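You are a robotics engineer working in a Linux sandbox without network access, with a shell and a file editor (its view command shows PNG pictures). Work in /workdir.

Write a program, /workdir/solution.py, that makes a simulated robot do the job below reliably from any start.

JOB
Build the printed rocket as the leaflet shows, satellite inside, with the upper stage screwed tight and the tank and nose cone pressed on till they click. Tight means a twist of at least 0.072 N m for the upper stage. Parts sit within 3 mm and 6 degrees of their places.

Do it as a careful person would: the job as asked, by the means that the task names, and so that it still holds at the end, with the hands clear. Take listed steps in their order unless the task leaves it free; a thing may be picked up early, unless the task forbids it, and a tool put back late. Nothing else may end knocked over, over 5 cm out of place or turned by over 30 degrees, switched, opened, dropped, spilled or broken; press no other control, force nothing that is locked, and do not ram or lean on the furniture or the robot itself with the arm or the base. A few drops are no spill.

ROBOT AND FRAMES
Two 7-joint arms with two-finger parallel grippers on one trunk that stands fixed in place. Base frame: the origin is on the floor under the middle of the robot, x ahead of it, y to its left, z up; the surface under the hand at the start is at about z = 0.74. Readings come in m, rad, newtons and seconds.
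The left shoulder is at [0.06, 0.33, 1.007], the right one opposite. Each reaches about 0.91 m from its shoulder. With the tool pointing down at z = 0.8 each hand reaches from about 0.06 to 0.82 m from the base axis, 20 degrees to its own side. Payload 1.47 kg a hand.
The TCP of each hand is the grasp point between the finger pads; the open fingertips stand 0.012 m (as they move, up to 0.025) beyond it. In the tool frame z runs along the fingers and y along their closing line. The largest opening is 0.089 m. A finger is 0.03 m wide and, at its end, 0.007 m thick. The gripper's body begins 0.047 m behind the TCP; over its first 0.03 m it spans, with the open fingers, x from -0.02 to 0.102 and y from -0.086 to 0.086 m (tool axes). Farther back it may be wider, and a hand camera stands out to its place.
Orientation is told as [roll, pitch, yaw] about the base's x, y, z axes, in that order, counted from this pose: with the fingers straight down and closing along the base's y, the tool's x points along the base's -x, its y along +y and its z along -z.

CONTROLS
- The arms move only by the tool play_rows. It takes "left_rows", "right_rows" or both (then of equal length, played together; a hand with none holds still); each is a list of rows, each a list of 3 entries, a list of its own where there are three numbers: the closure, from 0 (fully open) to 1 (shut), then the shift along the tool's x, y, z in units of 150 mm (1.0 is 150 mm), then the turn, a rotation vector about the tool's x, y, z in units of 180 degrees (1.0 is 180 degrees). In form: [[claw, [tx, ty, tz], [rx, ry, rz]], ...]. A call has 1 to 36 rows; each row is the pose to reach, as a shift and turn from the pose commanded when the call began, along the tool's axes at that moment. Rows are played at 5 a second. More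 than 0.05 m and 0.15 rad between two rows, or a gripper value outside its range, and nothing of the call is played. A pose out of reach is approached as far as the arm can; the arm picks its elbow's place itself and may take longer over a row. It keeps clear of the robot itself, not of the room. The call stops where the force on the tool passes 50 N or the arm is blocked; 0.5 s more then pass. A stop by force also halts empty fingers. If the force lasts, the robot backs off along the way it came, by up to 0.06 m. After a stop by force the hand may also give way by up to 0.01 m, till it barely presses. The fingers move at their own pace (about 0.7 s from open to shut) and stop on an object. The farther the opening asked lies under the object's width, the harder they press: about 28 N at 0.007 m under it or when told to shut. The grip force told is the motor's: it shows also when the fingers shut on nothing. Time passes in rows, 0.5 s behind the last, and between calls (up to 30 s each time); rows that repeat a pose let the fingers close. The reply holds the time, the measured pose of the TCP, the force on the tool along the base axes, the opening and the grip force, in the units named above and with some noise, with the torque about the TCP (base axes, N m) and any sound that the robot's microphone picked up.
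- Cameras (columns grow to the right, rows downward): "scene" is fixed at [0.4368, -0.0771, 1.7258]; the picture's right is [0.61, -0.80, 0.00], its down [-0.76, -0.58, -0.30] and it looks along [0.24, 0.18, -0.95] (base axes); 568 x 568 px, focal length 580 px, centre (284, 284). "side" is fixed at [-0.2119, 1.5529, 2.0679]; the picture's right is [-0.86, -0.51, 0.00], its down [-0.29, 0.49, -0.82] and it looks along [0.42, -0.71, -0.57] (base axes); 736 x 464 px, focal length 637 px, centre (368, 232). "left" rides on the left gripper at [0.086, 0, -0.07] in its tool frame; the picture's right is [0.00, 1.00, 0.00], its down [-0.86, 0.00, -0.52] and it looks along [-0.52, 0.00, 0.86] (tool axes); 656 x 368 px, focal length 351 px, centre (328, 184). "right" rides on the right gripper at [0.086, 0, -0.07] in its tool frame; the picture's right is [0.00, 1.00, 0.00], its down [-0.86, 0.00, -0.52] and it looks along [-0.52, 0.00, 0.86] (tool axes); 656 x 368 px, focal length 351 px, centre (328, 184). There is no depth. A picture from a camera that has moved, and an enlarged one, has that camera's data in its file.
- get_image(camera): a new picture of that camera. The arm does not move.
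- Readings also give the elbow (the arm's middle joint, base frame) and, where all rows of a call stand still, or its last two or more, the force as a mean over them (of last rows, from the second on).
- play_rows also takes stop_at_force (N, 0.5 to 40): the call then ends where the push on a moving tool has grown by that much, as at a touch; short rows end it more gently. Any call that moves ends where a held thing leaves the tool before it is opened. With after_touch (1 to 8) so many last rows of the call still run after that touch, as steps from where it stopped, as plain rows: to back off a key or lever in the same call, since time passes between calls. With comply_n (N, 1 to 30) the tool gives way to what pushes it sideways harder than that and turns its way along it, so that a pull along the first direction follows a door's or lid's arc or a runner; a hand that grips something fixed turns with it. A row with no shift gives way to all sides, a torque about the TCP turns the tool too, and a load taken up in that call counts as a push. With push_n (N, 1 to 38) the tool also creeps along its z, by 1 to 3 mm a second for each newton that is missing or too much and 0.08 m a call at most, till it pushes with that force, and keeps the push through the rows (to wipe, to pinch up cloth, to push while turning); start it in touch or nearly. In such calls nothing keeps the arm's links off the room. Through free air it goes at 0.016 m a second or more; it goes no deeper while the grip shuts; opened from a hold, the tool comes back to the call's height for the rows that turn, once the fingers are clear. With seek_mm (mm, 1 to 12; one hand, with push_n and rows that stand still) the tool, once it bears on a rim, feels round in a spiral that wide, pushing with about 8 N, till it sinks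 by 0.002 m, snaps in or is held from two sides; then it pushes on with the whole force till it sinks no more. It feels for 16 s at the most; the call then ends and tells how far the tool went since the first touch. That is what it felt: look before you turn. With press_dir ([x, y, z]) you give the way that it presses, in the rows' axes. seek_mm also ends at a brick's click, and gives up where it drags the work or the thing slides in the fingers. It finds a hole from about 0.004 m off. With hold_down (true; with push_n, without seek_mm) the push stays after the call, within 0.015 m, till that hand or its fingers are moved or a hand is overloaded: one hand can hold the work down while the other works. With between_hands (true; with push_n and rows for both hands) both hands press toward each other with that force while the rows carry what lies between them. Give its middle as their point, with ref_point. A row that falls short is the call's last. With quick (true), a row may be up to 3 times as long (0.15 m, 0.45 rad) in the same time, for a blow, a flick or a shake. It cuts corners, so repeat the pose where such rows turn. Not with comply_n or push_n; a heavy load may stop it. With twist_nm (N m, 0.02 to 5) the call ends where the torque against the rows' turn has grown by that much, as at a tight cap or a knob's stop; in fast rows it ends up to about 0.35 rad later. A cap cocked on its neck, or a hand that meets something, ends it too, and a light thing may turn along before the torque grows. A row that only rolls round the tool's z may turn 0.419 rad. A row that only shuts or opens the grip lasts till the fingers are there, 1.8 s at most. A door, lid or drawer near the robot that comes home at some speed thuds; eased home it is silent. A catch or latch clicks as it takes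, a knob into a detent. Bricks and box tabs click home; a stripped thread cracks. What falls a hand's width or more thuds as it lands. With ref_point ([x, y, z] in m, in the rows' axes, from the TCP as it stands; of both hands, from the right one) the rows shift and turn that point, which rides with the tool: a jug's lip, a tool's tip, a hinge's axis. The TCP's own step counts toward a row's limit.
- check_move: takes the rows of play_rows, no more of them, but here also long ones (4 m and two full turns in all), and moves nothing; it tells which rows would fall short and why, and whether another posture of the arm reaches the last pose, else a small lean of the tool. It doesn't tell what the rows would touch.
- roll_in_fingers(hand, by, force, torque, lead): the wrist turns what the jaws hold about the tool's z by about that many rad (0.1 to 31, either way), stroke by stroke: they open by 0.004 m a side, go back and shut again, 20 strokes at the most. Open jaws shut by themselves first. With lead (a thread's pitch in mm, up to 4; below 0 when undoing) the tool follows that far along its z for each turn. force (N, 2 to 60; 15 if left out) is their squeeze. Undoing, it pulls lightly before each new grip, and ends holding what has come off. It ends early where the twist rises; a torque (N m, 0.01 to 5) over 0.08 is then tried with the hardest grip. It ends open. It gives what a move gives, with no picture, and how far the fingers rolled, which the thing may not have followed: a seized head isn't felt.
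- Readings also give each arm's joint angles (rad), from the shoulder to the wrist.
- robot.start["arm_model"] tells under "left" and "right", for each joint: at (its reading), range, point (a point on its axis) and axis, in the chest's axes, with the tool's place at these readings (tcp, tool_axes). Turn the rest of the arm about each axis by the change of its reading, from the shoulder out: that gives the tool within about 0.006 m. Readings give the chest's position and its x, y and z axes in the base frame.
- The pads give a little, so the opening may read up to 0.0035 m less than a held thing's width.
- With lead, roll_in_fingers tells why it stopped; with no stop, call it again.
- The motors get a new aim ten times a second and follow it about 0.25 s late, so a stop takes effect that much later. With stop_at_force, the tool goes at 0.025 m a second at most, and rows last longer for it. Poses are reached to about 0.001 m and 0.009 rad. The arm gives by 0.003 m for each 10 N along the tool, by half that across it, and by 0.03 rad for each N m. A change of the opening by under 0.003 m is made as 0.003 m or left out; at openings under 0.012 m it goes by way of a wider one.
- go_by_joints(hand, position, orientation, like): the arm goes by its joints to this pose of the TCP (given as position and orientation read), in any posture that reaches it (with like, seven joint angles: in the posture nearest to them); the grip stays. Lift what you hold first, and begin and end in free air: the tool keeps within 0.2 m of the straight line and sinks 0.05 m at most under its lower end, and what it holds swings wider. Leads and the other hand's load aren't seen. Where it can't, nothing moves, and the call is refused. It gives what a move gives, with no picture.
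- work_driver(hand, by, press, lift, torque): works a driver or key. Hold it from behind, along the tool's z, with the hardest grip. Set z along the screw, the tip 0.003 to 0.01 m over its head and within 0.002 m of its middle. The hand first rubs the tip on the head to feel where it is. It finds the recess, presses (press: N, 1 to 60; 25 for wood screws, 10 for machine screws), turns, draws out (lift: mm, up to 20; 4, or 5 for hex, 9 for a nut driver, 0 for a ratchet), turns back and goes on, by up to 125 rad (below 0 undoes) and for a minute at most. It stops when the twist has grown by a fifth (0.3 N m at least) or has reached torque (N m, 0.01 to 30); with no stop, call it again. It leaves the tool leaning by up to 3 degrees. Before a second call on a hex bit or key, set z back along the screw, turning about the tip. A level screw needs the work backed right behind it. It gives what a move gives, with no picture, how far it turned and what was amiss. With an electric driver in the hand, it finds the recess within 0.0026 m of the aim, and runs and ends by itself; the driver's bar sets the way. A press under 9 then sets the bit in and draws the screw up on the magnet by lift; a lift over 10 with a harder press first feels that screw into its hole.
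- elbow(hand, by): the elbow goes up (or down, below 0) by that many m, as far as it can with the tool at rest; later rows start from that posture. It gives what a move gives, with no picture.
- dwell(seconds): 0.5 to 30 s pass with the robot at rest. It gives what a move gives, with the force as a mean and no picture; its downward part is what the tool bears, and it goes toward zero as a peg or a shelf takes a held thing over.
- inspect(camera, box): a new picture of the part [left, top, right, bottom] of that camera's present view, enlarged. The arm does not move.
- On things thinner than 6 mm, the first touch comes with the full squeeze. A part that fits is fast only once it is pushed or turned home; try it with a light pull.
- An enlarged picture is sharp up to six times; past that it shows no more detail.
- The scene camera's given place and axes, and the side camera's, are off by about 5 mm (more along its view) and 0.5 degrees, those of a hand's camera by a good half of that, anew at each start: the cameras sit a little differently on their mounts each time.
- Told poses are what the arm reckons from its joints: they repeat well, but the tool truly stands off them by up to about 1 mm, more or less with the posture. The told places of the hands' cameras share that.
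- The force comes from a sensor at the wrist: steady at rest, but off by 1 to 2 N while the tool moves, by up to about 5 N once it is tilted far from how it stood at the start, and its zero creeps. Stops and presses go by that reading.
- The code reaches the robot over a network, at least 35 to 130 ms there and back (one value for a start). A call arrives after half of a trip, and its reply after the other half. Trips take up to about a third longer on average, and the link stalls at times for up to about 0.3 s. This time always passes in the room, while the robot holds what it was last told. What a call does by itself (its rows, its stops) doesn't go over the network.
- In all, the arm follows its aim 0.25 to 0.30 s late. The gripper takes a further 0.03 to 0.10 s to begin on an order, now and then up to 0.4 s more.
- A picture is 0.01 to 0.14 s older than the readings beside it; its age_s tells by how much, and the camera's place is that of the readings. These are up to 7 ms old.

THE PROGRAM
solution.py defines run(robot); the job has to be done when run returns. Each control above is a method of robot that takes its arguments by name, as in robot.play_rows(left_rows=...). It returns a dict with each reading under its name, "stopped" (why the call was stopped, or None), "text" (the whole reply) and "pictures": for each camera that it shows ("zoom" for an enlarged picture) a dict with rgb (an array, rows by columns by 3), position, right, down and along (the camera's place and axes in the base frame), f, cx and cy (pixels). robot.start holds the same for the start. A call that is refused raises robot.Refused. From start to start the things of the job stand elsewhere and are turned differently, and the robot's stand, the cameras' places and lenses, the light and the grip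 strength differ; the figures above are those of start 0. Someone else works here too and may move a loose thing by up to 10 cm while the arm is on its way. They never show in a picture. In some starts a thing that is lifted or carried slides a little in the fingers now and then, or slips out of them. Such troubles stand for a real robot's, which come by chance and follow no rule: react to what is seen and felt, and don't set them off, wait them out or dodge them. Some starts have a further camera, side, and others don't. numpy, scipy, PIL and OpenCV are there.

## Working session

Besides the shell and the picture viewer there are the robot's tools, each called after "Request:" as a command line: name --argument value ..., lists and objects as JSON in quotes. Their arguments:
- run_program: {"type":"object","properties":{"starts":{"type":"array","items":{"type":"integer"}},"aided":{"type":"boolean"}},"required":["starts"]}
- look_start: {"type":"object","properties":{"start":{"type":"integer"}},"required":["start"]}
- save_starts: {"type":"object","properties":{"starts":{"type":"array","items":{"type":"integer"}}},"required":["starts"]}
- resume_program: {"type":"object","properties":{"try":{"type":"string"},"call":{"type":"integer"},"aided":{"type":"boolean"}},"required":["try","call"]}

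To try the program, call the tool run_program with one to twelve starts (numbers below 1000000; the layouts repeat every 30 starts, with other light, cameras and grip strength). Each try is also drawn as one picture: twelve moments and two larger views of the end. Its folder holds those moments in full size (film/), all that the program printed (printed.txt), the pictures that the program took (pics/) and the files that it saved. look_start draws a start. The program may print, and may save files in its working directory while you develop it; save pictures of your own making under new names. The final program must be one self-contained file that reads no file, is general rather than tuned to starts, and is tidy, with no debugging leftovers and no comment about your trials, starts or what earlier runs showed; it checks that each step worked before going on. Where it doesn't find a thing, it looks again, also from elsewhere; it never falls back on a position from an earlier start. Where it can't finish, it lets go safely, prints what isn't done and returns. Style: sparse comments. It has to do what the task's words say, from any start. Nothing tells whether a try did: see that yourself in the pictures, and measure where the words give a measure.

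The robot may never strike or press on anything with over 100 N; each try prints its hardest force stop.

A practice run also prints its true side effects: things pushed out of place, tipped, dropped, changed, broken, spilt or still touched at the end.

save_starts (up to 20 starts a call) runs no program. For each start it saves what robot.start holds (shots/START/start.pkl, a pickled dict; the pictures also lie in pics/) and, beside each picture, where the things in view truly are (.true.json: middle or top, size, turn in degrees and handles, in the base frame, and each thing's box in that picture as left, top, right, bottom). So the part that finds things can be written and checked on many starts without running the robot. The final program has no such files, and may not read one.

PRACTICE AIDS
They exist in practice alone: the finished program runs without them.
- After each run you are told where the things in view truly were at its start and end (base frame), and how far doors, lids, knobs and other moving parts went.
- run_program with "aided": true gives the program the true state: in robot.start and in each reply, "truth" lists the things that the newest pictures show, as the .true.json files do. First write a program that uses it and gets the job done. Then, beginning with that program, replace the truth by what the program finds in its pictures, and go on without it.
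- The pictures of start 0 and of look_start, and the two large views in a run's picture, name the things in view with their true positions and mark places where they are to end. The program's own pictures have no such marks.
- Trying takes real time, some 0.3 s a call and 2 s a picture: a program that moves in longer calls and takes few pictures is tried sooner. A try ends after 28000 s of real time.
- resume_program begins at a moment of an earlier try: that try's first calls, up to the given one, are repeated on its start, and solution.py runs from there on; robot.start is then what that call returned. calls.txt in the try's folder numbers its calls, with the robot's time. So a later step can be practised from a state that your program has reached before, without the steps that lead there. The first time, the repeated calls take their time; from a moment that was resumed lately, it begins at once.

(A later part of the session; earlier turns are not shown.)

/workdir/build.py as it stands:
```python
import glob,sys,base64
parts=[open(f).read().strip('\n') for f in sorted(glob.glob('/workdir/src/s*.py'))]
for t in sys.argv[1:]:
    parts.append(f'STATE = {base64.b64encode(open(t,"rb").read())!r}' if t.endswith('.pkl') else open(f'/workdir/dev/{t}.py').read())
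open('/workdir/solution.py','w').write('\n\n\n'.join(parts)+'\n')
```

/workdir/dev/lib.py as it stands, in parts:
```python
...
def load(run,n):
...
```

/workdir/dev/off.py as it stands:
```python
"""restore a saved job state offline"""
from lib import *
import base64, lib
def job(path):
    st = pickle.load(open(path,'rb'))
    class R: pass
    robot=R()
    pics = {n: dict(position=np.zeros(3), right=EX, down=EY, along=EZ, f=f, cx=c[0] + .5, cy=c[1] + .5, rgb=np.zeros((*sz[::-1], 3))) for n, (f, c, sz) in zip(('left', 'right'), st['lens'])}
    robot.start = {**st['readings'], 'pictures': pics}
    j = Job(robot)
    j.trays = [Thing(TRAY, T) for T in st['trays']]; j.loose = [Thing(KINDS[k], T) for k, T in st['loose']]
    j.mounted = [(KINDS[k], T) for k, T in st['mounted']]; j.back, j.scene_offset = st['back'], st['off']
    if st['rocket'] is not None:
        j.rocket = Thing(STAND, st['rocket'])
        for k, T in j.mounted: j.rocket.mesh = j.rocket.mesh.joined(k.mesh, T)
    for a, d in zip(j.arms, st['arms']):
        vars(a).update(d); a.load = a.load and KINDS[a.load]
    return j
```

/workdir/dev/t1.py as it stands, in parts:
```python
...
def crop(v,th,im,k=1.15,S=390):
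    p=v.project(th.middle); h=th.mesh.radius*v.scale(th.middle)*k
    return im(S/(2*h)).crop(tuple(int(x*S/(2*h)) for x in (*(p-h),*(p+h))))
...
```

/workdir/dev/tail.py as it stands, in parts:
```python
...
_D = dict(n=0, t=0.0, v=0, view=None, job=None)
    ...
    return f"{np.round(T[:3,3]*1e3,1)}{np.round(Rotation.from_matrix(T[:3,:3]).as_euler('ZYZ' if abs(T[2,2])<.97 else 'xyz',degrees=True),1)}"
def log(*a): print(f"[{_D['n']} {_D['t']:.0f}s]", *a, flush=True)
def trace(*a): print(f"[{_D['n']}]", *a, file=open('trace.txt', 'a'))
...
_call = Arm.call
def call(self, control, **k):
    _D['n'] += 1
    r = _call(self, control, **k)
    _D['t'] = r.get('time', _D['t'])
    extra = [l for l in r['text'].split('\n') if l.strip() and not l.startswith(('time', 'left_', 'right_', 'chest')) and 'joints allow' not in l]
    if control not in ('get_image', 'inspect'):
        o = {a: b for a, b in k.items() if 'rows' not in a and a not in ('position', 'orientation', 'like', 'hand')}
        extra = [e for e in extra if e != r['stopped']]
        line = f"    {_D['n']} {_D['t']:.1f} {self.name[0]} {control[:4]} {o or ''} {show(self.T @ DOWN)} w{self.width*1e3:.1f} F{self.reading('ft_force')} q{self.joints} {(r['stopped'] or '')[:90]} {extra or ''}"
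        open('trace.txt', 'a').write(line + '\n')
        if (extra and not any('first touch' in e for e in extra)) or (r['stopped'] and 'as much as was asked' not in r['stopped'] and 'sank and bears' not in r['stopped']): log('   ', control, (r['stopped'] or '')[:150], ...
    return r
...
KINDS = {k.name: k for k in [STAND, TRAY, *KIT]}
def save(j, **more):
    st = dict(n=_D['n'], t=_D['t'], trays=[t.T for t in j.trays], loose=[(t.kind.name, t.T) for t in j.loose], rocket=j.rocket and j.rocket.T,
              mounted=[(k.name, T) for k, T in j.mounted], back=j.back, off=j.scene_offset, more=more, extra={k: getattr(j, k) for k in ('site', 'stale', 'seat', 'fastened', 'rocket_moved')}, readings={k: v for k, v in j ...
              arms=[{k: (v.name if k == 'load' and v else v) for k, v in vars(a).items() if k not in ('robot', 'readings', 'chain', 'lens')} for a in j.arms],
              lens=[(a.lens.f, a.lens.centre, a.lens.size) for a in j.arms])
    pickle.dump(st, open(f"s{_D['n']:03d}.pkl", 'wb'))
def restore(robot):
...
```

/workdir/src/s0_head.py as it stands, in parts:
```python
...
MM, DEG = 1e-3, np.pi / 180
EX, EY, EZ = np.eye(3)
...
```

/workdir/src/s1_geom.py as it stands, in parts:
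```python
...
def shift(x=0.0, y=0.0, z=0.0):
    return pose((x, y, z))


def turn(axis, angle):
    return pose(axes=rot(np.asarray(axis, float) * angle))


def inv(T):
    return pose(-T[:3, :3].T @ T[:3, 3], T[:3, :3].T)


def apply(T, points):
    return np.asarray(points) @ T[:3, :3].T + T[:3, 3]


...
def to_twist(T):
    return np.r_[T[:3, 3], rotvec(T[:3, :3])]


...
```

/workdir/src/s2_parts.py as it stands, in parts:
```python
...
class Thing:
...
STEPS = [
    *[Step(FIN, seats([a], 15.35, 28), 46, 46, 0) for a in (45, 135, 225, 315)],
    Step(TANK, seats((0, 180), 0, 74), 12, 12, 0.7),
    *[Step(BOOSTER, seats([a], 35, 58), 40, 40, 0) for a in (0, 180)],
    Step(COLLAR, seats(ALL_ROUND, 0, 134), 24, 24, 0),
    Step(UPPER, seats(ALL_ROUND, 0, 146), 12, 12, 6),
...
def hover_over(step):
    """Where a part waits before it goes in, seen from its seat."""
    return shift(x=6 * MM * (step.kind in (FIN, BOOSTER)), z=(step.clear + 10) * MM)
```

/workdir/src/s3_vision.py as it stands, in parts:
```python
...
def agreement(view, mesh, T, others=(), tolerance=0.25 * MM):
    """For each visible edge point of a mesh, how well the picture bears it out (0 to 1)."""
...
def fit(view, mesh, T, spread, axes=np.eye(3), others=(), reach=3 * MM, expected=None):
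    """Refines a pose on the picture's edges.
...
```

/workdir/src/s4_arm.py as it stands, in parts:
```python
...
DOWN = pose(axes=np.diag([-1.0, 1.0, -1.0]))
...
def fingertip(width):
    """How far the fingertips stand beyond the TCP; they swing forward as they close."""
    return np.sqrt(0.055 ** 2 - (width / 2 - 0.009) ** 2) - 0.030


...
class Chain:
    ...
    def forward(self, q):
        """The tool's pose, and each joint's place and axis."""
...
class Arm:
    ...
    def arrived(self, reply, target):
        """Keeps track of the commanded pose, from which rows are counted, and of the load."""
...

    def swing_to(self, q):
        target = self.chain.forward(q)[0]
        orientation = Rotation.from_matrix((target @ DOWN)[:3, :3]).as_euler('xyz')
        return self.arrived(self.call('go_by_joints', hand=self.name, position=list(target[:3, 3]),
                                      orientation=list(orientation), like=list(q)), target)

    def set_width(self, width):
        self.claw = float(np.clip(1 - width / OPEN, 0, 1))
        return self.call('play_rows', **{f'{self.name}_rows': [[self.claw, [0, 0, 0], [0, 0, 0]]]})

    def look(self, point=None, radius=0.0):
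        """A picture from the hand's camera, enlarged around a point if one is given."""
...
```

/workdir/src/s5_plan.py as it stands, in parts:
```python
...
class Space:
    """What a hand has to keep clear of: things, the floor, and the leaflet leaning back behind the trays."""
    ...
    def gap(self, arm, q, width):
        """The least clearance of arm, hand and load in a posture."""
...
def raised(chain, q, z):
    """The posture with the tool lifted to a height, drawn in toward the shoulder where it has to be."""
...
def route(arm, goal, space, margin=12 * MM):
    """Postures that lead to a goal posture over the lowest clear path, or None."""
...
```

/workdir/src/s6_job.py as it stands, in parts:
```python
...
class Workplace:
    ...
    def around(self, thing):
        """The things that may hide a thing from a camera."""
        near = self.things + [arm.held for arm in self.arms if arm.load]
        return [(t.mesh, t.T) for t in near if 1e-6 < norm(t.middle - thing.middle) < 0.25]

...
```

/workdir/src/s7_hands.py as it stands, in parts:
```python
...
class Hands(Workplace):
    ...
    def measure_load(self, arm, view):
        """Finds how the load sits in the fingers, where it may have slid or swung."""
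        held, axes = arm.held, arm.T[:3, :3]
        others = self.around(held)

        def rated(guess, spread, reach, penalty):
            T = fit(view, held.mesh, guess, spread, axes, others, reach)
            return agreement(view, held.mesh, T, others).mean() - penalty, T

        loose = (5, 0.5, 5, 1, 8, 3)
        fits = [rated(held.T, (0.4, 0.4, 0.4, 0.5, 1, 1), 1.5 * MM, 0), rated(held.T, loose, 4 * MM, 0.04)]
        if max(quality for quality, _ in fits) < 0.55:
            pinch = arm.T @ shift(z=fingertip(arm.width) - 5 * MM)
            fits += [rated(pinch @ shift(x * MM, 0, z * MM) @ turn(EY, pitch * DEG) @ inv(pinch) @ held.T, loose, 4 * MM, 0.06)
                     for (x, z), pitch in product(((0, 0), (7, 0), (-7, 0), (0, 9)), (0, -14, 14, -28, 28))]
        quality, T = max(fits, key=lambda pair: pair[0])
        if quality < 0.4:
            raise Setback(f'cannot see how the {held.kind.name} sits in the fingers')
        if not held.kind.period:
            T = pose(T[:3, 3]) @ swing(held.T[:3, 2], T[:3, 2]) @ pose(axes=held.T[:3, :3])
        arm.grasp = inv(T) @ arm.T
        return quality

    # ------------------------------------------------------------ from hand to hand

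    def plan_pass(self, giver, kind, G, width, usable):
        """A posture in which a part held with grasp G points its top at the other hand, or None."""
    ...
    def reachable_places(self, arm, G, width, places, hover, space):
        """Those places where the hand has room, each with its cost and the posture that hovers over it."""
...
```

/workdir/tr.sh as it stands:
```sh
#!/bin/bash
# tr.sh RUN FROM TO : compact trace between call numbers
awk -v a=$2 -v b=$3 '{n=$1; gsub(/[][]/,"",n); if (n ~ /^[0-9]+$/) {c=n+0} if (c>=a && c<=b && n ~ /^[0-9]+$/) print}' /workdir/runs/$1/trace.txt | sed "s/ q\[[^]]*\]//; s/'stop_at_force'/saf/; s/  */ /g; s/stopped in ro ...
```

```bash
cd /workdir; for r in 024_start25 024_start53 024_start2; do echo $r; grep -h -E "load fin|grip fin|felt" runs/$r/trace.txt | head -22 | cut -c1-150; done
```

```text
024_start25
[39] grip fin [562.4 107.4 744.1][ -0.   -0.1 -95.2] G [27.   0.  48.6][180.   0. 180.] 18
[44] load fin 0.58 slid [1.22 0.57 1.67] [ 0.16 -0.16  0.08]
[46] felt True [-0.  -0.1 49.7][ 0.   0.1 -0. ] F [0.1 0.5 0.5]
[48] felt True [-1.8 -0.3  4.4][ 0.1  1.7 -0.7] F [-0.4  0.6  1. ]
[58] grip fin [570.7 196.9 744.1][ -0.1  -0.1 -95.2] G [27.   0.  48.6][180.   0. 180.] 18
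[65] load fin 0.74 slid [ 0.03 -0.28 -0.27] [-0.07  0.07  0.22]
[67] felt True [-0.4 -0.1  0.2][ 0.2  0.  -0.2] F [0.  0.5 0.6]
[73] grip fin [645.8 100.1 744.2][ -0.   -0.  -95.4] G [31.3  0.  48. ][180. 164. 180.] 18
[78] load fin 0.73 slid [ 0.82 -0.82 -1.33] [-0.1  -0.39  1.44]
[80] felt True [-0.   0.1 12.6][ 0.3 -0.2 -0.1] F [ 1.4  0.4 -1.1]
[81] felt True [-0.2  0.   1.3][ 0.3 -0.2 -0.1] F [0.7 1.3 0.3]
[91] grip fin [653.8 189.3 744.1][ -0.   -0.1 -95.4] G [31.3  0.  48. ][180. 164. 180.] 18
[96] load fin 0.70 slid [ 1.63 -0.57 -2.02] [-0.15 -0.28  1.13]
[98] felt True [-0.7 -0.2  2.1][-0.   0.3 -0. ] F [0.  0.6 0.6]
[99] felt True [-0.7 -0.3  2.2][-0.   0.3 -0. ] F [-0.1  0.9  0.8]
[117] felt True [ 0.3 -0.2  1. ][-0.1  0.2 -0.1] F [-0.3  0.2  0.5]
[134] felt True [ 0.  -0.5 -0.5][0.1 0.1 0.3] F [0.4 0.8 0.4]
[149] felt True [-0.2  0.1 38.3][ 0.  -0.2  0. ] F [-0.4  0.4  0. ]
[166] felt True [-0.2 -0.6 20.9][-0.2 -0.1  0.2] F [ 0.   0.2 -0.3]
[182] felt True [0.1 0.5 5.4][-0.2  0.1 -0. ] F [-0.2  0.3  0.1]
[198] felt True [-0.4  0.6 -0.2][0.1 0.1 0.3] F [0.1 0.1 0.6]
[215] felt True [-0.2 -0.1  1.2][-0.1  0.  -0.3] F [-0.1  0.4  0.9]
024_start53
[37] grip fin [663.4 250.1 744.4][  0.   -0.  -90.4] G [27.   0.  48.6][180.   0. 180.] 18
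[43] load fin 0.74 slid [-0.97 -0.39  3.11] [ 0.1  -1.57  0.38]
[45] felt True [-0.4 -0.7  0.3][-0.2 -0.2 -0.1] F [-0.1  0.   0.4]
[51] grip fin [747.5 250.4 744.2][  0.1   0.  -89.8] G [31.3  0.  48. ][180. 164. 180.] 18
[58] load fin 0.75 slid [ 0.02 -0.86 -1.39] [-0.03 -0.16  0.37]
[60] felt True [-0.2  0.1  0.9][-0.2  0.1 -0.3] F [-0.3 -0.1  0.3]
[70] grip fin [663.1 339.9 744.3][  0.   -0.  -90.1] G [27.   0.  48.6][180.   0. 180.] 18
[77] load fin 0.57 slid [2.13 0.11 0.52] [0.04 0.08 0.9 ]
[79] felt True [ 0.2  0.4 50.9][-0.2 -0.   0.1] F [-1.2 -0.3  0.5]
[81] felt True [-2.5  0.7  4.9][ 0.6  2.  -0.4] F [-0.5 -0.3  0.1]
[83] load fin 0.70 slid [-0.58 -0.46  2.18] [ 0.06 -2.16 -0.33]
[85] felt True [-0.8 -0.  41.5][ 0.2 -0.1 -0.2] F [-0.4  0.5 -0.6]
[92] grip fin [747.1 340.1 743.9][ -0.1  -0.  -89.9] G [31.3  0.  48. ][180. 164. 180.] 18
[98] load fin 0.75 slid [0.63 0.53 0.61] [ 0.34  0.48 -0.2 ]
[100] felt True [-0.8 -0.1 42. ][0.1 0.1 0.1] F [-1.3  0.  -0.3]
[102] felt True [-3.1  1.8  3.2][-0.5 -0.1 -0.2] F [ 1.7 -1.  -0.5]
[148] felt True [ 0.1 -0.5  1.2][-0.2 -0.1  0.1] F [-0.3  0.1  0.1]
[165] felt True [ 0.4 -0.2  0.1][ 0.1 -0.   0.2] F [-0.3  0.2  0.1]
[181] felt True [ 0.3 -0.3 -0.2][-0.  -0.  -0.2] F [-0.2 -0.1 -0.1]
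[197] felt True [ 0.2  0.  -0.3][ 0.3 -0.2 -0. ] F [-0.2  0.   0.7]
[212] felt True [-0.5 -0.2  5.7][ 0.2 -0.1 -0.1] F [-1.8 -0.4  0.6]
[228] felt True [-0.   0.5  0.5][-0.2  0.1  0.1] F [-0.3 -0.1  0. ]
024_start2
[37] grip fin [564.6 239.6 744.1][ -0.   -0.1 -89.9] G [27.   0.  48.6][180.   0. 180.] 18
[44] load fin 0.81 slid [0.33 0.28 0.04] [0.24 0.25 0.08]
[46] felt True [-0.1  0.8 -0.3][ 0.2  0.1 -0. ] F [-0.4 -0.1  0.4]
[52] grip fin [648.8 240.3 744.1][ -0.  -0. -90.] G [31.3  0.  48. ][180. 164. 180.] 18
[57] load fin 0.75 slid [ 0.84 -0.51 -1.13] [-0.05 -0.26  1.11]
[59] felt True [-0.3  0.4  1.2][ 0.   0.1 -0.3] F [-0.7 -0.7  1. ]
[69] grip fin [564.1 329.4 744.2][ -0.1  -0.  -89.9] G [27.   0.  48.6][180.   0. 180.] 18
[74] load fin 0.79 slid [ 0.41 -0.29  0.26] [-0.09 -0.51  0.47]
[76] felt True [ 0.4 -0.1 -0.1][-0.3 -0.2  0.1] F [0.2 0.  0.2]
[82] grip fin [648.7 330.3 743.9][ -0.   -0.  -90.1] G [31.3  0.  48. ][180. 164. 180.] 18
[89] load fin 0.79 slid [ 0.81 -0.35  0.3 ] [ 0.04 -0.19  0.69]
[91] felt True [-0.4 -0.2  0.2][ 0.  -0.1  0.2] F [ 0.6  0.9 -0.2]
[108] felt True [ 0.  -0.   0.7][ 0.2  0.1 -0. ] F [-0.3  0.   0.4]
[128] felt True [ 0.2  0.5 -0.4][0.2 0.  0.1] F [0.  0.2 0.3]
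[142] felt True [-0.2  0.2 -0.3][ 0.3  0.1 -0.1] F [0.2 0.1 0.2]
[158] felt True [ 0.6  0.3 -0.1][ 0.2  0.  -0.1] F [-0.4 -0.6  0.3]
[174] felt True [-0.3  0.1  5.3][ 0.  -0.1 -0.1] F [-1.8 -0.7 -0.9]
[190] felt True [ 0.3 -0.   6.2][ 0.2 -0.  -0.1] F [-0.8 -0.9 -0.2]
[219] felt True [0.  0.1 1.6][-0.2  0.2  0.1] F [0.1 0.1 0.9]
```

```bash
cd /workdir; rm -f v/a.png; python3 - <<'E'
from PIL import Image
fs=['024_start25/o044','024_start53/o077','024_start53/o043','024_start53/o098','024_start53/o083']
ims=[Image.open(f'runs/{f}.png').crop((248,0,408,368)).resize((320,736),Image.BICUBIC) for f in fs]
o=Image.new('RGB',(320*len(ims),736))
for i,m in enumerate(ims): o.paste(m,(320*i,0))
o.save('v/a.png')
E
```

```text
(no output)
```

View /workdir/v/a.png

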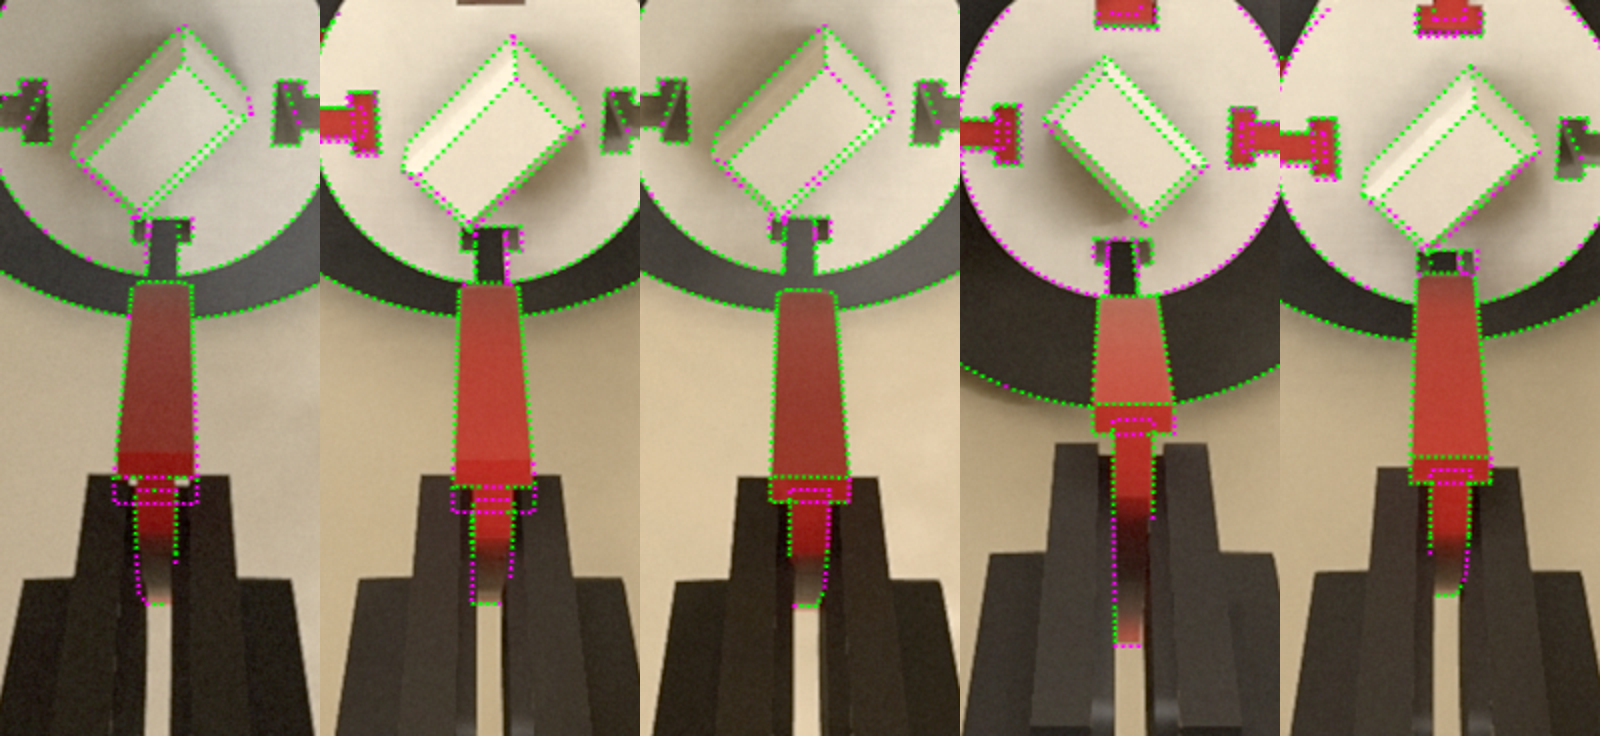

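```bash
cd /workdir; for r in 024_start25 024_start53 024_start2; do echo $r; grep -h -E "\] load " runs/$r/trace.txt | cut -c1-150; done; ./tr.sh 024_start25 38 46 150
```

```text
024_start25
[44] load fin 0.58 slid [1.22 0.57 1.67] [ 0.16 -0.16  0.08]
[65] load fin 0.74 slid [ 0.03 -0.28 -0.27] [-0.07  0.07  0.22]
[78] load fin 0.73 slid [ 0.82 -0.82 -1.33] [-0.1  -0.39  1.44]
[96] load fin 0.70 slid [ 1.63 -0.57 -2.02] [-0.15 -0.28  1.13]
[115] load tank 0.92 slid [-1.18  0.75 -0.16] [-0.08 -0.13  3.44]
[132] load booster 0.69 slid [-0.39  0.12 -0.09] [-0.43  0.1  -0.35]
[147] load booster 0.73 slid [-0.55 -0.05 -0.5 ] [-0.11  0.15 -0.06]
[164] load collar 0.81 slid [-0.85  1.02  0.06] [ 0.12 -0.21 -0.  ]
[180] load upper stage 0.77 slid [-0.18 -0.3   0.42] [ 0.02 -0.09 -0.  ]
[196] load satellite 0.79 slid [0.11 0.92 0.37] [0.73 1.41 0.  ]
[212] load nose cone 0.93 slid [-0.71  0.07 -0.59] [ 0.23 -1.31  0.  ]
024_start53
[43] load fin 0.74 slid [-0.97 -0.39  3.11] [ 0.1  -1.57  0.38]
[58] load fin 0.75 slid [ 0.02 -0.86 -1.39] [-0.03 -0.16  0.37]
[77] load fin 0.57 slid [2.13 0.11 0.52] [0.04 0.08 0.9 ]
[83] load fin 0.70 slid [-0.58 -0.46  2.18] [ 0.06 -2.16 -0.33]
[98] load fin 0.75 slid [0.63 0.53 0.61] [ 0.34  0.48 -0.2 ]
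[115] load tank 0.80 slid [ 0.21 -0.33 -0.5 ] [ 0.15  1.74 -0.06]
[117] load tank 0.79 slid [ 0.06 -0.03 -0.19] [ 0.18 -0.07  0.01]
[131] load tank 0.83 slid [ 0.22 -0.67 -0.08] [ 0.15 -0.12 -0.6 ]
[133] load tank 0.76 slid [-1.09  1.18 -0.29] [ 1.45 -0.13  0.04]
[146] load tank 0.85 slid [-0.58 -0.41  0.06] [ 0.08 -0.29 -3.36]
[163] load booster 0.80 slid [-0.9   0.22 -0.48] [ 0.72  0.16 -0.6 ]
[179] load booster 0.82 slid [ 0.52 -0.9   0.28] [ 0.14 -0.04  0.32]
[195] load collar 0.84 slid [-0.58  0.86  0.45] [-0.25 -0.22 -0.  ]
[210] load upper stage 0.81 slid [-0.1   1.23  0.77] [ 0.04 -0.15  0.  ]
[226] load satellite 0.79 slid [-0.14  0.13  0.13] [0.06 1.62 0.  ]
[238] load nose cone 0.78 slid [-0.39 -0.99 -0.51] [-0.17 -1.21 -0.37]
[240] load nose cone 0.79 slid [-0.05  0.04  0.35] [ 0.03 -0.15  0.09]
[255] load nose cone 0.79 slid [-0.48 -0.78 -0.74] [-0.25 -0.8  -0.57]
[257] load nose cone 0.77 slid [0.81 0.87 0.9 ] [0.14 3.38 0.24]
[270] load nose cone 0.89 slid [-1.06 -0.11  0.86] [-0.91  0.44  0.  ]
024_start2
[44] load fin 0.81 slid [0.33 0.28 0.04] [0.24 0.25 0.08]
[57] load fin 0.75 slid [ 0.84 -0.51 -1.13] [-0.05 -0.26  1.11]
[74] load fin 0.79 slid [ 0.41 -0.29  0.26] [-0.09 -0.51  0.47]
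[89] load fin 0.79 slid [ 0.81 -0.35  0.3 ] [ 0.04 -0.19  0.69]
[106] load tank 0.89 slid [-0.51 -0.66  0.02] [-0.   -0.04  0.1 ]
[126] load booster 0.70 slid [0.36 0.44 0.21] [-0.31  0.07  0.26]
[140] load booster 0.74 slid [ 0.3  -0.42  0.19] [-0.42  0.06  0.13]
[156] load collar 0.83 slid [-0.94 -0.04  0.29] [0.05 0.35 0.  ]
[172] load upper stage 0.81 slid [-0.18 -0.68  0.13] [ 0.07  0.07 -0.  ]
[188] load satellite 0.75 slid [0.6  0.03 0.57] [0.45 1.68 0.  ]
[201] load nose cone 0.76 slid [-0.04 -0.29 -0.78] [ 0.05 -0.42  0.12]
[203] load nose cone 0.71 slid [-0.68 -0.33  1.18] [0.01 0.09 0.03]
[216] load nose cone 0.87 slid [-0.85 -0.56  1.21] [-0.68  0.84 -0.  ]
 38 79.0 l go_b [560.8 80.8 832.3][ -0.1 0.6 -95. ] w18.5 F[0.2 0.3 0.2] 
[39] refind fin 0.81 moved [-0.14 -0.06 0.69] 0.6 [562.4 107.4 744.1][ -0. -0.1 -95.2]
[39] refind fin 0.63 moved [-0.34 -0.04 1.59] 0.8 [645.8 99.8 744.6][ 0.1 -0.2 -94.4]
[39] grip fin [562.4 107.4 744.1][ -0. -0.1 -95.2] G [27. 0. 48.6][180. 0. 180.] 18
 40 82.8 l play {saf: 5} [560.1 80.2 792.4][ -0.1 0. -95. ] w18.5 F[0.2 0.4 0.2] 
 41 84.0 l play [560.2 80.2 792.4][ -0.1 0. -95. ] w4.0 F[0.3 0.4 0.1] 
 42 85.5 l play {saf: 8} [559.7 80.5 812.5][ -0.1 0. -95. ] w4.0 F[-0.1 0.4 -0.1] 
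 43 89.5 l go_b [391. 49. 872.9][-0.2 0. 90.3] w4.0 F[ 0.3 0.3 -0.2] 
[44] load fin 0.58 slid [1.22 0.57 1.67] [ 0.16 -0.16 0.08]
[44] rocket 0.83 moved [ 0. 0.4 -0. ][-0. 0.1 0. ]
 45 91.2 l play {saf: 3} [391.2 44.7 867.6][ 0.1 0.4 90.4] w4.0 F[0.4 0.3 0.5] 
[45] before [-0. 0.1 49.8][-0. 0.1 -0. ]
 46 92.4 l play {saf: 3} [391.5 44.7 867.5][ 0.2 0.4 90.4] w4.0 F[0.1 0.5 0.5] STOP 3 
[46] felt True [-0. -0.1 49.7][ 0. 0.1 -0. ] F [0.1 0.5 0.5]
```

```bash
cd /workdir; python3 - <<'E'
p='/workdir/src/s7_hands.py'; s=open(p).read()
a=s.index("        def rated(guess"); b=s.index("        if quality < 0.4:")
s=s[:a]+'''        pinch = arm.T @ shift(z=fingertip(arm.width) - 5 * MM)

        def rated(x, z, pitch, spread=(5, 0.5, 5, 1, 8, 3), reach=2.5, penalty=0.05):
            guess = pinch @ shift(x * MM, 0, z * MM) @ turn(EY, pitch * DEG) @ inv(pinch) @ held.T
            T = fit(view, held.mesh, guess, spread, axes, others, reach * MM)
            return agreement(view, held.mesh, T, others).mean() - penalty, T

        fits = [rated(0, 0, 0, (0.4, 0.4, 0.4, 0.5, 1, 1), 1.5, 0), rated(0, 0, 0)]
        for good, *guesses in ((0.7, (0, -3, 3), (0, 3), (0, -6, 6)), (0.55, (0, -7, 7), (0, 8), (0, -14, 14, -28, 28))):
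            if max(quality for quality, _ in fits) < good:
                fits += [rated(*guess) for guess in product(*guesses)]
        quality, T = max(fits, key=lambda pair: pair[0])
'''+s[b:]
s=s.replace("        others = self.around(held)\n\n        pinch","        others = self.around(held)\n        pinch")
open(p,'w').write(s)
E
cd dev; cat > t_ml.py <<'E'
from off import *
import glob,time
for run,ns in (('024_start25',(44,65,78,96)),('024_start53',(43,58,77,83,98)),('024_start2',(44,57,74,89)),('021_start1',(42,60,66,71,87))):
  S=sorted(int(f[-7:-4]) for f in glob.glob(f'../runs/{run}/s*.pkl'))
  for n in ns:
    j=job(f'../runs/{run}/s{max(s for s in S if s<n):03d}.pkl'); v=load(run,n); A,w,name,G=v.arm
    class Ar:
        T=A; width=w; load=KINDS[name]; grasp=G
        held=property(lambda s: Thing(s.load,s.T@inv(s.grasp)))
    a=Ar(); t=time.time(); q=j.measure_load(a,v); m=a.load.mesh.middle
    print(run,n,f'{q:.2f}',np.round((apply(inv(a.grasp),m)-apply(inv(G),m))*1e3,1),np.round(to_twist(inv(a.grasp)@G)[3:]/DEG,1),f'{time.time()-t:.1f}s')
E
python3 t_ml.py
```

```text
024_start25 44 0.67 [0.9 0.6 3.5] [ 0.2 -2.9 -0. ] 0.6s
024_start25 65 0.74 [ 0.  -0.3 -0.3] [-0.1  0.1  0.2] 0.0s
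024_start25 78 0.72 [ 0.8 -0.8 -1.3] [-0.1 -0.4  1.4] 0.0s
024_start25 96 0.70 [ 0.3 -0.7  0. ] [-0.1 -0.1  1.1] 0.4s
024_start53 43 0.73 [-1.2 -0.4  3.4] [ 0.1 -1.5  0.4] 0.4s
024_start53 58 0.75 [-0.6 -0.8 -0.4] [-0.1  0.   0.3] 0.1s
024_start53 77 0.72 [0.9 0.5 3.6] [-0.1 -2.9 -0.1] 0.4s
024_start53 83 0.70 [-1.1 -0.5  2.8] [ 0.  -2.2 -0.3] 0.4s
024_start53 98 0.75 [0.6 0.5 0.6] [ 0.3  0.5 -0.2] 0.0s
024_start2 44 0.81 [0.3 0.3 0. ] [0.2 0.2 0.1] 0.0s
024_start2 57 0.74 [ 0.8 -0.5 -1.1] [-0.  -0.3  1.1] 0.0s
024_start2 74 0.79 [ 0.4 -0.3  0.3] [-0.1 -0.5  0.5] 0.0s
024_start2 89 0.79 [ 0.8 -0.3  0.3] [ 0.  -0.2  0.7] 0.0s
021_start1 42 0.79 [ 0.3 -0.3 -0.1] [0.2 0.  0.3] 0.0s
021_start1 60 0.77 [-1.7 -0.6  7.7] [-0.2 -1.4  0.2] 0.4s
021_start1 66 0.74 [-1.7 -0.2  3.9] [ 0.  -2.2  0.2] 0.4s
021_start1 71 0.73 [-1.3  0.5  3.8] [ 0.2 -2.3 -0.2] 0.4s
021_start1 87 0.71 [ 0.6 -0.  -1.4] [-0.1 -0.  -0.2] 0.0s
```

```bash
cd /workdir; python3 - <<'E'
p='/workdir/src/s7_hands.py'; s=open(p).read()
a=s.index("        fits = [rated(0, 0, 0, (0.4"); b=s.index("        quality, T = max(fits")
s=s[:a]+'''        fits = [rated(0, 0, 0, (0.4, 0.4, 0.4, 0.5, 1, 1), 1.5, 0)]
        fits += [rated(*guess) for guess in product((0, -3, 3), (0, 3.5), (0, -6, 6))]
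        if max(quality for quality, _ in fits) < 0.6:
            fits += [rated(*guess) for guess in product((0, -7, 7), (0, 7, 12), (0, -14, 14, -28, 28))]
'''+s[b:]
open(p,'w').write(s)
E
cd dev; python3 t_ml.py | cut -c1-70; ls ../runs/024_start53/s*.pkl; cat > t_ref.py <<'E'
from off import *
for sn in (114,237):
    import glob
    fs=sorted(glob.glob('../runs/024_start53/s*.pkl')); f=min(fs,key=lambda f:abs(int(f[-7:-4])-sn)); print(f)
    j=job(f); arm=j.arms[1]; step=STEPS[len(j.mounted)]
    places, space = [j.rocket.T @ seat for seat in step.seats], Space([j.rocket], 9)
    def usable(arm, G, width): return G[2, 2] < -0.7 and any(j.reachable_places(arm, G, width, places, hover_over(step), space))
    q=j.plan_pass(arm,arm.load,arm.grasp,arm.grip_width,usable)
    path=route(arm,q,j.space(arm)); print(arm.joints,*path,sep='\n')
    for u in np.linspace(arm.joints,path[0],11): T=arm.chain.forward(u)[0]; print(np.round(u,2),np.round(T[:3,3]*1e3))
print(arm.chain.limits)
E
python3 t_ref.py
```

```text
024_start25 44 0.67 [0.9 0.6 3.5] [ 0.2 -2.9 -0. ] 0.3s
024_start25 65 0.74 [ 0.  -0.3 -0.3] [-0.1  0.1  0.2] 0.4s
024_start25 78 0.72 [ 0.8 -0.8 -1.3] [-0.1 -0.4  1.4] 0.4s
024_start25 96 0.70 [ 0.3 -0.7  0. ] [-0.1 -0.1  1.1] 0.4s
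024_start53 43 0.73 [-1.  -0.4  3.1] [ 0.1 -1.6  0.4] 0.3s
024_start53 58 0.75 [-0.6 -0.8 -0.4] [-0.1  0.   0.3] 0.3s
024_start53 77 0.73 [0.9 0.5 3.6] [-0.1 -2.9 -0.1] 0.4s
024_start53 83 0.70 [-1.1 -0.5  2.9] [ 0.  -2.2 -0.3] 0.4s
024_start53 98 0.75 [0.6 0.5 0.6] [ 0.3  0.5 -0.2] 0.4s
024_start2 44 0.81 [0.3 0.3 0. ] [0.2 0.2 0.1] 0.4s
024_start2 57 0.74 [ 0.8 -0.5 -1.1] [-0.  -0.3  1.1] 0.4s
024_start2 74 0.79 [ 0.4 -0.3  0.3] [-0.1 -0.5  0.5] 0.3s
024_start2 89 0.79 [ 0.8 -0.3  0.3] [ 0.  -0.2  0.7] 0.4s
021_start1 42 0.79 [ 0.3 -0.3 -0.1] [0.2 0.  0.3] 0.4s
021_start1 60 0.76 [-1.7 -0.6  7.7] [-0.2 -1.4  0.2] 0.3s
021_start1 66 0.74 [-1.7 -0.2  3.9] [ 0.  -2.2  0.2] 0.5s
021_start1 71 0.73 [-1.3  0.5  3.8] [ 0.2 -2.3 -0.2] 0.3s
021_start1 87 0.73 [ 0.6 -0.3 -1.4] [-0.1 -0.   0.6] 0.4s
../runs/024_start53/s034.pkl
../runs/024_start53/s048.pkl
../runs/024_start53/s066.pkl
../runs/024_start53/s089.pkl
../runs/024_start53/s107.pkl
../runs/024_start53/s114.pkl
../runs/024_start53/s116.pkl
../runs/024_start53/s123.pkl
../runs/024_start53/s130.pkl
../runs/024_start53/s153.pkl
../runs/024_start53/s168.pkl
../runs/024_start53/s184.pkl
../runs/024_start53/s200.pkl
../runs/024_start53/s215.pkl
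../runs/024_start53/s231.pkl
../runs/024_start53/s237.pkl
../runs/024_start53/s239.pkl
../runs/024_start53/s247.pkl
../runs/024_start53/s254.pkl
../runs/024_start53/s114.pkl
[ 0.271  0.958  0.023  0.998 -0.033  1.157 -2.719]
[ 0.271  0.941  0.023  0.971 -0.032  1.201 -2.72 ]
[0.449 0.371 0.    2.012 1.448 0.582 0.655]
[ 0.27  0.96  0.02  1.   -0.03  1.16 -2.72] [ 732. -137.  831.]
[ 0.27  0.96  0.02  1.   -0.03  1.16 -2.72] [ 732. -137.  833.]
[ 0.27  0.95  0.02  0.99 -0.03  1.17 -2.72] [ 732. -137.  835.]
[ 0.27  0.95  0.02  0.99 -0.03  1.17 -2.72] [ 732. -137.  837.]
[ 0.27  0.95  0.02  0.99 -0.03  1.17 -2.72] [ 733. -137.  839.]
[ 0.27  0.95  0.02  0.98 -0.03  1.18 -2.72] [ 733. -137.  841.]
[ 0.27  0.95  0.02  0.98 -0.03  1.18 -2.72] [ 733. -137.  843.]
[ 0.27  0.95  0.02  0.98 -0.03  1.19 -2.72] [ 732. -137.  845.]
[ 0.27  0.94  0.02  0.98 -0.03  1.19 -2.72] [ 732. -137.  847.]
[ 0.27  0.94  0.02  0.97 -0.03  1.2  -2.72] [ 732. -137.  849.]
[ 0.27  0.94  0.02  0.97 -0.03  1.2  -2.72] [ 732. -137.  851.]
../runs/024_start53/s237.pkl
[ 0.194  0.653  0.042  1.618 -0.084  0.824 -1.545]
[ 0.195  0.621  0.042  1.608 -0.08   0.866 -1.549]
[0.362 0.417 0.    2.002 1.591 0.801 0.469]
[ 0.19  0.65  0.04  1.62 -0.08  0.82 -1.54] [ 665. -196.  804.]
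[ 0.19  0.65  0.04  1.62 -0.08  0.83 -1.55] [ 665. -196.  806.]
[ 0.19  0.65  0.04  1.62 -0.08  0.83 -1.55] [ 665. -196.  808.]
[ 0.19  0.64  0.04  1.61 -0.08  0.84 -1.55] [ 665. -196.  810.]
[ 0.19  0.64  0.04  1.61 -0.08  0.84 -1.55] [ 665. -196.  812.]
[ 0.19  0.64  0.04  1.61 -0.08  0.84 -1.55] [ 665. -196.  814.]
[ 0.19  0.63  0.04  1.61 -0.08  0.85 -1.55] [ 665. -196.  816.]
[ 0.19  0.63  0.04  1.61 -0.08  0.85 -1.55] [ 665. -196.  818.]
[ 0.19  0.63  0.04  1.61 -0.08  0.86 -1.55] [ 665. -196.  820.]
[ 0.19  0.62  0.04  1.61 -0.08  0.86 -1.55] [ 665. -196.  822.]
[ 0.19  0.62  0.04  1.61 -0.08  0.87 -1.55] [ 665. -196.  824.]
[[-3.054  3.054]
 [-2.025  2.059]
 [-3.054  3.054]
 [-0.052  3.159]
 [-3.054  3.054]
 [-1.658  3.107]
 [-3.054  3.054]]
```

```bash
cd /workdir; cat > dev/xg.py <<'E'
def run(robot):
    j, m = restore(robot)
    arm=j.arms[1]; step=STEPS[len(j.mounted)]
    places, space = [j.rocket.T @ seat for seat in step.seats], Space([j.rocket], 9)
    def usable(arm, G, width): return G[2, 2] < -0.7 and any(j.reachable_places(arm, G, width, places, hover_over(step), space))
    j.measure_load(arm, arm.look(arm.held.middle, 0.05))
    goal=j.plan_pass(arm,arm.load,arm.grasp,arm.grip_width,usable)
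    q0=arm.joints
    print(q0, goal, route(arm,goal,j.space(arm)))
    for u in np.linspace(q0,goal,6): print(u, arm.chain.forward(u)[0][:3,3]*1e3, f'{j.space(arm).gap(arm,u,arm.width):.3f}')
    def go(q, name):
        try:
            r=arm.swing_to(q); print(name,'ok',arm.joints, r['stopped']); return True
        except Setback as s: print(name,'refused'); return False
    if not go(goal,'direct'):
        for lift in (.02,.05,.1):
            go(raised(arm.chain,q0,arm.chain.forward(q0)[0][2,3]+lift),f'up{lift}')
            if go(goal,f'lift{lift}'): break
    go(raised(arm.chain,q0,.92),'back')
    go(q0,'back')
    for k in (.25,.5,.75,1): go(q0+(goal-q0)*k,f'part{k}')
E
python3 build.py runs/024_start53/s114.pkl tail xg
```

```text
(no output)
```

Request:
resume_program --try "024_start53" --call 114

```text
start 53: the program ran to its end; ended at 284 s after 14 calls; force stops 0; side effects: rk tank is still touched; picture: runs/025_start53/film.png
truly, at the start (base frame, m): rocket stand middle [0.638, 0.055, 0.783], turned -14.0 degrees; rocket fin middle [0.663, 0.316, 0.766], turned -90.0 degrees; rocket fin middle [0.747, 0.316, 0.766], turned -90.0 degrees; rocket fin middle [0.663, 0.226, 0.766], turned -90.0 degrees; rocket fin middle [0.747, 0.226, 0.766], turned -90.0 degrees; rocket booster middle [0.8, 0.32, 0.785], turned 0.0 degrees; rocket booster middle [0.8, 0.23, 0.785], turned 0.0 degrees; rocket collar middle [0.753, -0.216, 0.75], turned 111.0 degrees; model satellite middle [0.625, -0.169, 0.756], turned -90.0 degrees; fuel tank middle [0.755, -0.14, 0.768], turned -7.0 degrees; upper stage middle [0.689, -0.117, 0.764], turned -90.0 degrees; nose cone middle [0.673, -0.211, 0.762], turned -112.0 degrees; fin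 tray middle [0.725, 0.275, 0.748], turned -90.0 degrees; rocket section tray middle [0.709, -0.169, 0.747], turned -90.0 degrees
truly, at the end (base frame, m): rocket stand middle [0.466, 0.002, 0.783], turned 49.0 degrees; rocket fin middle [0.469, -0.036, 0.79], turned -86.0 degrees; rocket fin middle [0.505, 0.005, 0.79], turned 4.0 degrees; rocket fin middle [0.464, 0.041, 0.79], turned 94.0 degrees; rocket fin middle [0.428, -0.001, 0.79], turned -176.0 degrees; rocket booster middle [0.8, 0.32, 0.785], turned 0.0 degrees; rocket booster middle [0.8, 0.23, 0.785], turned 0.0 degrees; rocket collar middle [0.753, -0.216, 0.75], turned 111.0 degrees; model satellite middle [0.625, -0.169, 0.756], turned -90.0 degrees; fuel tank middle [0.628, 0.025, 0.887], turned -114.0 degrees; upper stage middle [0.689, -0.117, 0.764], turned -90.0 degrees; nose cone middle [0.673, -0.211, 0.762], turned -112.0 degrees; rocket section tray middle [0.709, -0.169, 0.747], turned -90.0 degrees; fin tray middle [0.725, 0.275, 0.748], turned -90.0 degrees; rocket leaflet middle [0.973, 0.066, 0.873], turned -90.0 degrees
[ 0.27  0.96  0.02  1.   -0.03  1.16 -2.72] [0.4  0.5  0.   1.83 1.36 0.64 0.72] [array([0.4 , 0.5 , 0.  , 1.83, 1.36, 0.64, 0.72])]
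[ 0.27  0.96  0.02  1.   -0.03  1.16 -2.72] [ 732.42 -136.77  831.33] 0.018
[ 0.3   0.87  0.02  1.16  0.25  1.05 -2.03] [704.86 -77.15 837.79] 0.018
[ 0.32  0.77  0.01  1.33  0.52  0.95 -1.34] [681.5  -31.9  851.79] 0.035
[ 0.35  0.68  0.01  1.5   0.8   0.85 -0.65] [662.9   -3.62 867.07] 0.077
[0.37 0.59 0.   1.66 1.08 0.74 0.03] [647.05   6.76 877.85] 0.098
[0.4  0.5  0.   1.83 1.36 0.64 0.72] [629.96  -0.05 879.97] 0.096
[116 267s] !! go_by_joints was refused: it found no way there; nothing moved
direct refused
up0.02 ok [ 0.27  0.94  0.03  0.97 -0.04  1.2  -2.72] None
[118 271s] !! go_by_joints was refused: it found no way there; nothing moved
lift0.02 refused
up0.05 ok [ 0.27  0.93  0.03  0.91 -0.04  1.28 -2.72] None
[120 272s] !! go_by_joints was refused: it found no way there; nothing moved
lift0.05 refused
up0.1 ok [ 0.27  0.94  0.04  0.74 -0.04  1.43 -2.72] None
[122 274s] !! go_by_joints was refused: it found no way there; nothing moved
lift0.1 refused
back ok [ 0.27  0.93  0.04  0.79 -0.04  1.39 -2.72] None
back ok [ 0.26  0.96  0.05  0.99 -0.06  1.16 -2.71] None
part0.25 ok [ 0.28  0.85  0.06  1.19  0.28  1.03 -1.84] None
part0.5 ok [ 0.31  0.73  0.05  1.42  0.64  0.89 -0.99] None
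part0.75 ok [ 0.35  0.61  0.02  1.62  1.    0.76 -0.13] None
part1 ok [0.39 0.5  0.01 1.82 1.35 0.64 0.73] None
```

```bash
cd /workdir; python3 - <<'E'
p='/workdir/src/s4_arm.py'; s=open(p).read()
a=s.index("    def swing_to"); b=s.index("    def set_width")
s=s[:a]+'''    def swing_to(self, q, splits=2):
        """Goes by the joints to a posture, in shorter legs where the robot refuses the whole way."""
        target = self.chain.forward(q)[0]
        orientation = Rotation.from_matrix((target @ DOWN)[:3, :3]).as_euler('xyz')
        try:
            reply = self.call('go_by_joints', hand=self.name, position=list(target[:3, 3]),
                              orientation=list(orientation), like=list(q))
        except Setback:
            if not splits:
                raise
            reply = self.swing_to((self.joints + q) / 2, splits - 1)
            return reply if reply['stopped'] else self.swing_to(q, splits - 1)
        return self.arrived(reply, target)

'''+s[b:]
open(p,'w').write(s)
p='/workdir/dev/tail.py'; s=open(p).read()
s=s.replace('''def log(*a): print(f"[{_D['n']} {_D['t']:.0f}s]", *a, flush=True)''','''def log(*a): print(f"[{_D['n']} {_D['t']:.0f}s]", *a, file=open('log.txt', 'a'))''')
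s=s.replace('''    _D['n'] += 1
    r = _call(self, control, **k)
''','''    r = _call(self, control, **k)
    _D['n'] += 1
''')
open(p,'w').write(s)
E
cat > sm.sh <<'E'
#!/bin/bash
# sm.sh RUNPREFIX : compact summary of runs
for d in /workdir/runs/$1*; do echo "== $(basename $d): $(grep -c snap $d/log.txt) snaps, $(grep -o 'fingers rolled: [0-9.]*' $d/log.txt | tr '\n' ' ')"
grep MOUNTED $d/log.txt | sed 's/.*MOUNTED //; s/^\(...\)[a-z ]*/\1 /; s/ -> / >/' | tr '\n' '|'; echo
grep -E '!!|refind failed|left the tool|stopped in' $d/log.txt | grep -v snap | cut -c1-130; done
E
chmod +x sm.sh; python3 build.py tail
```

```text
(no output)
```

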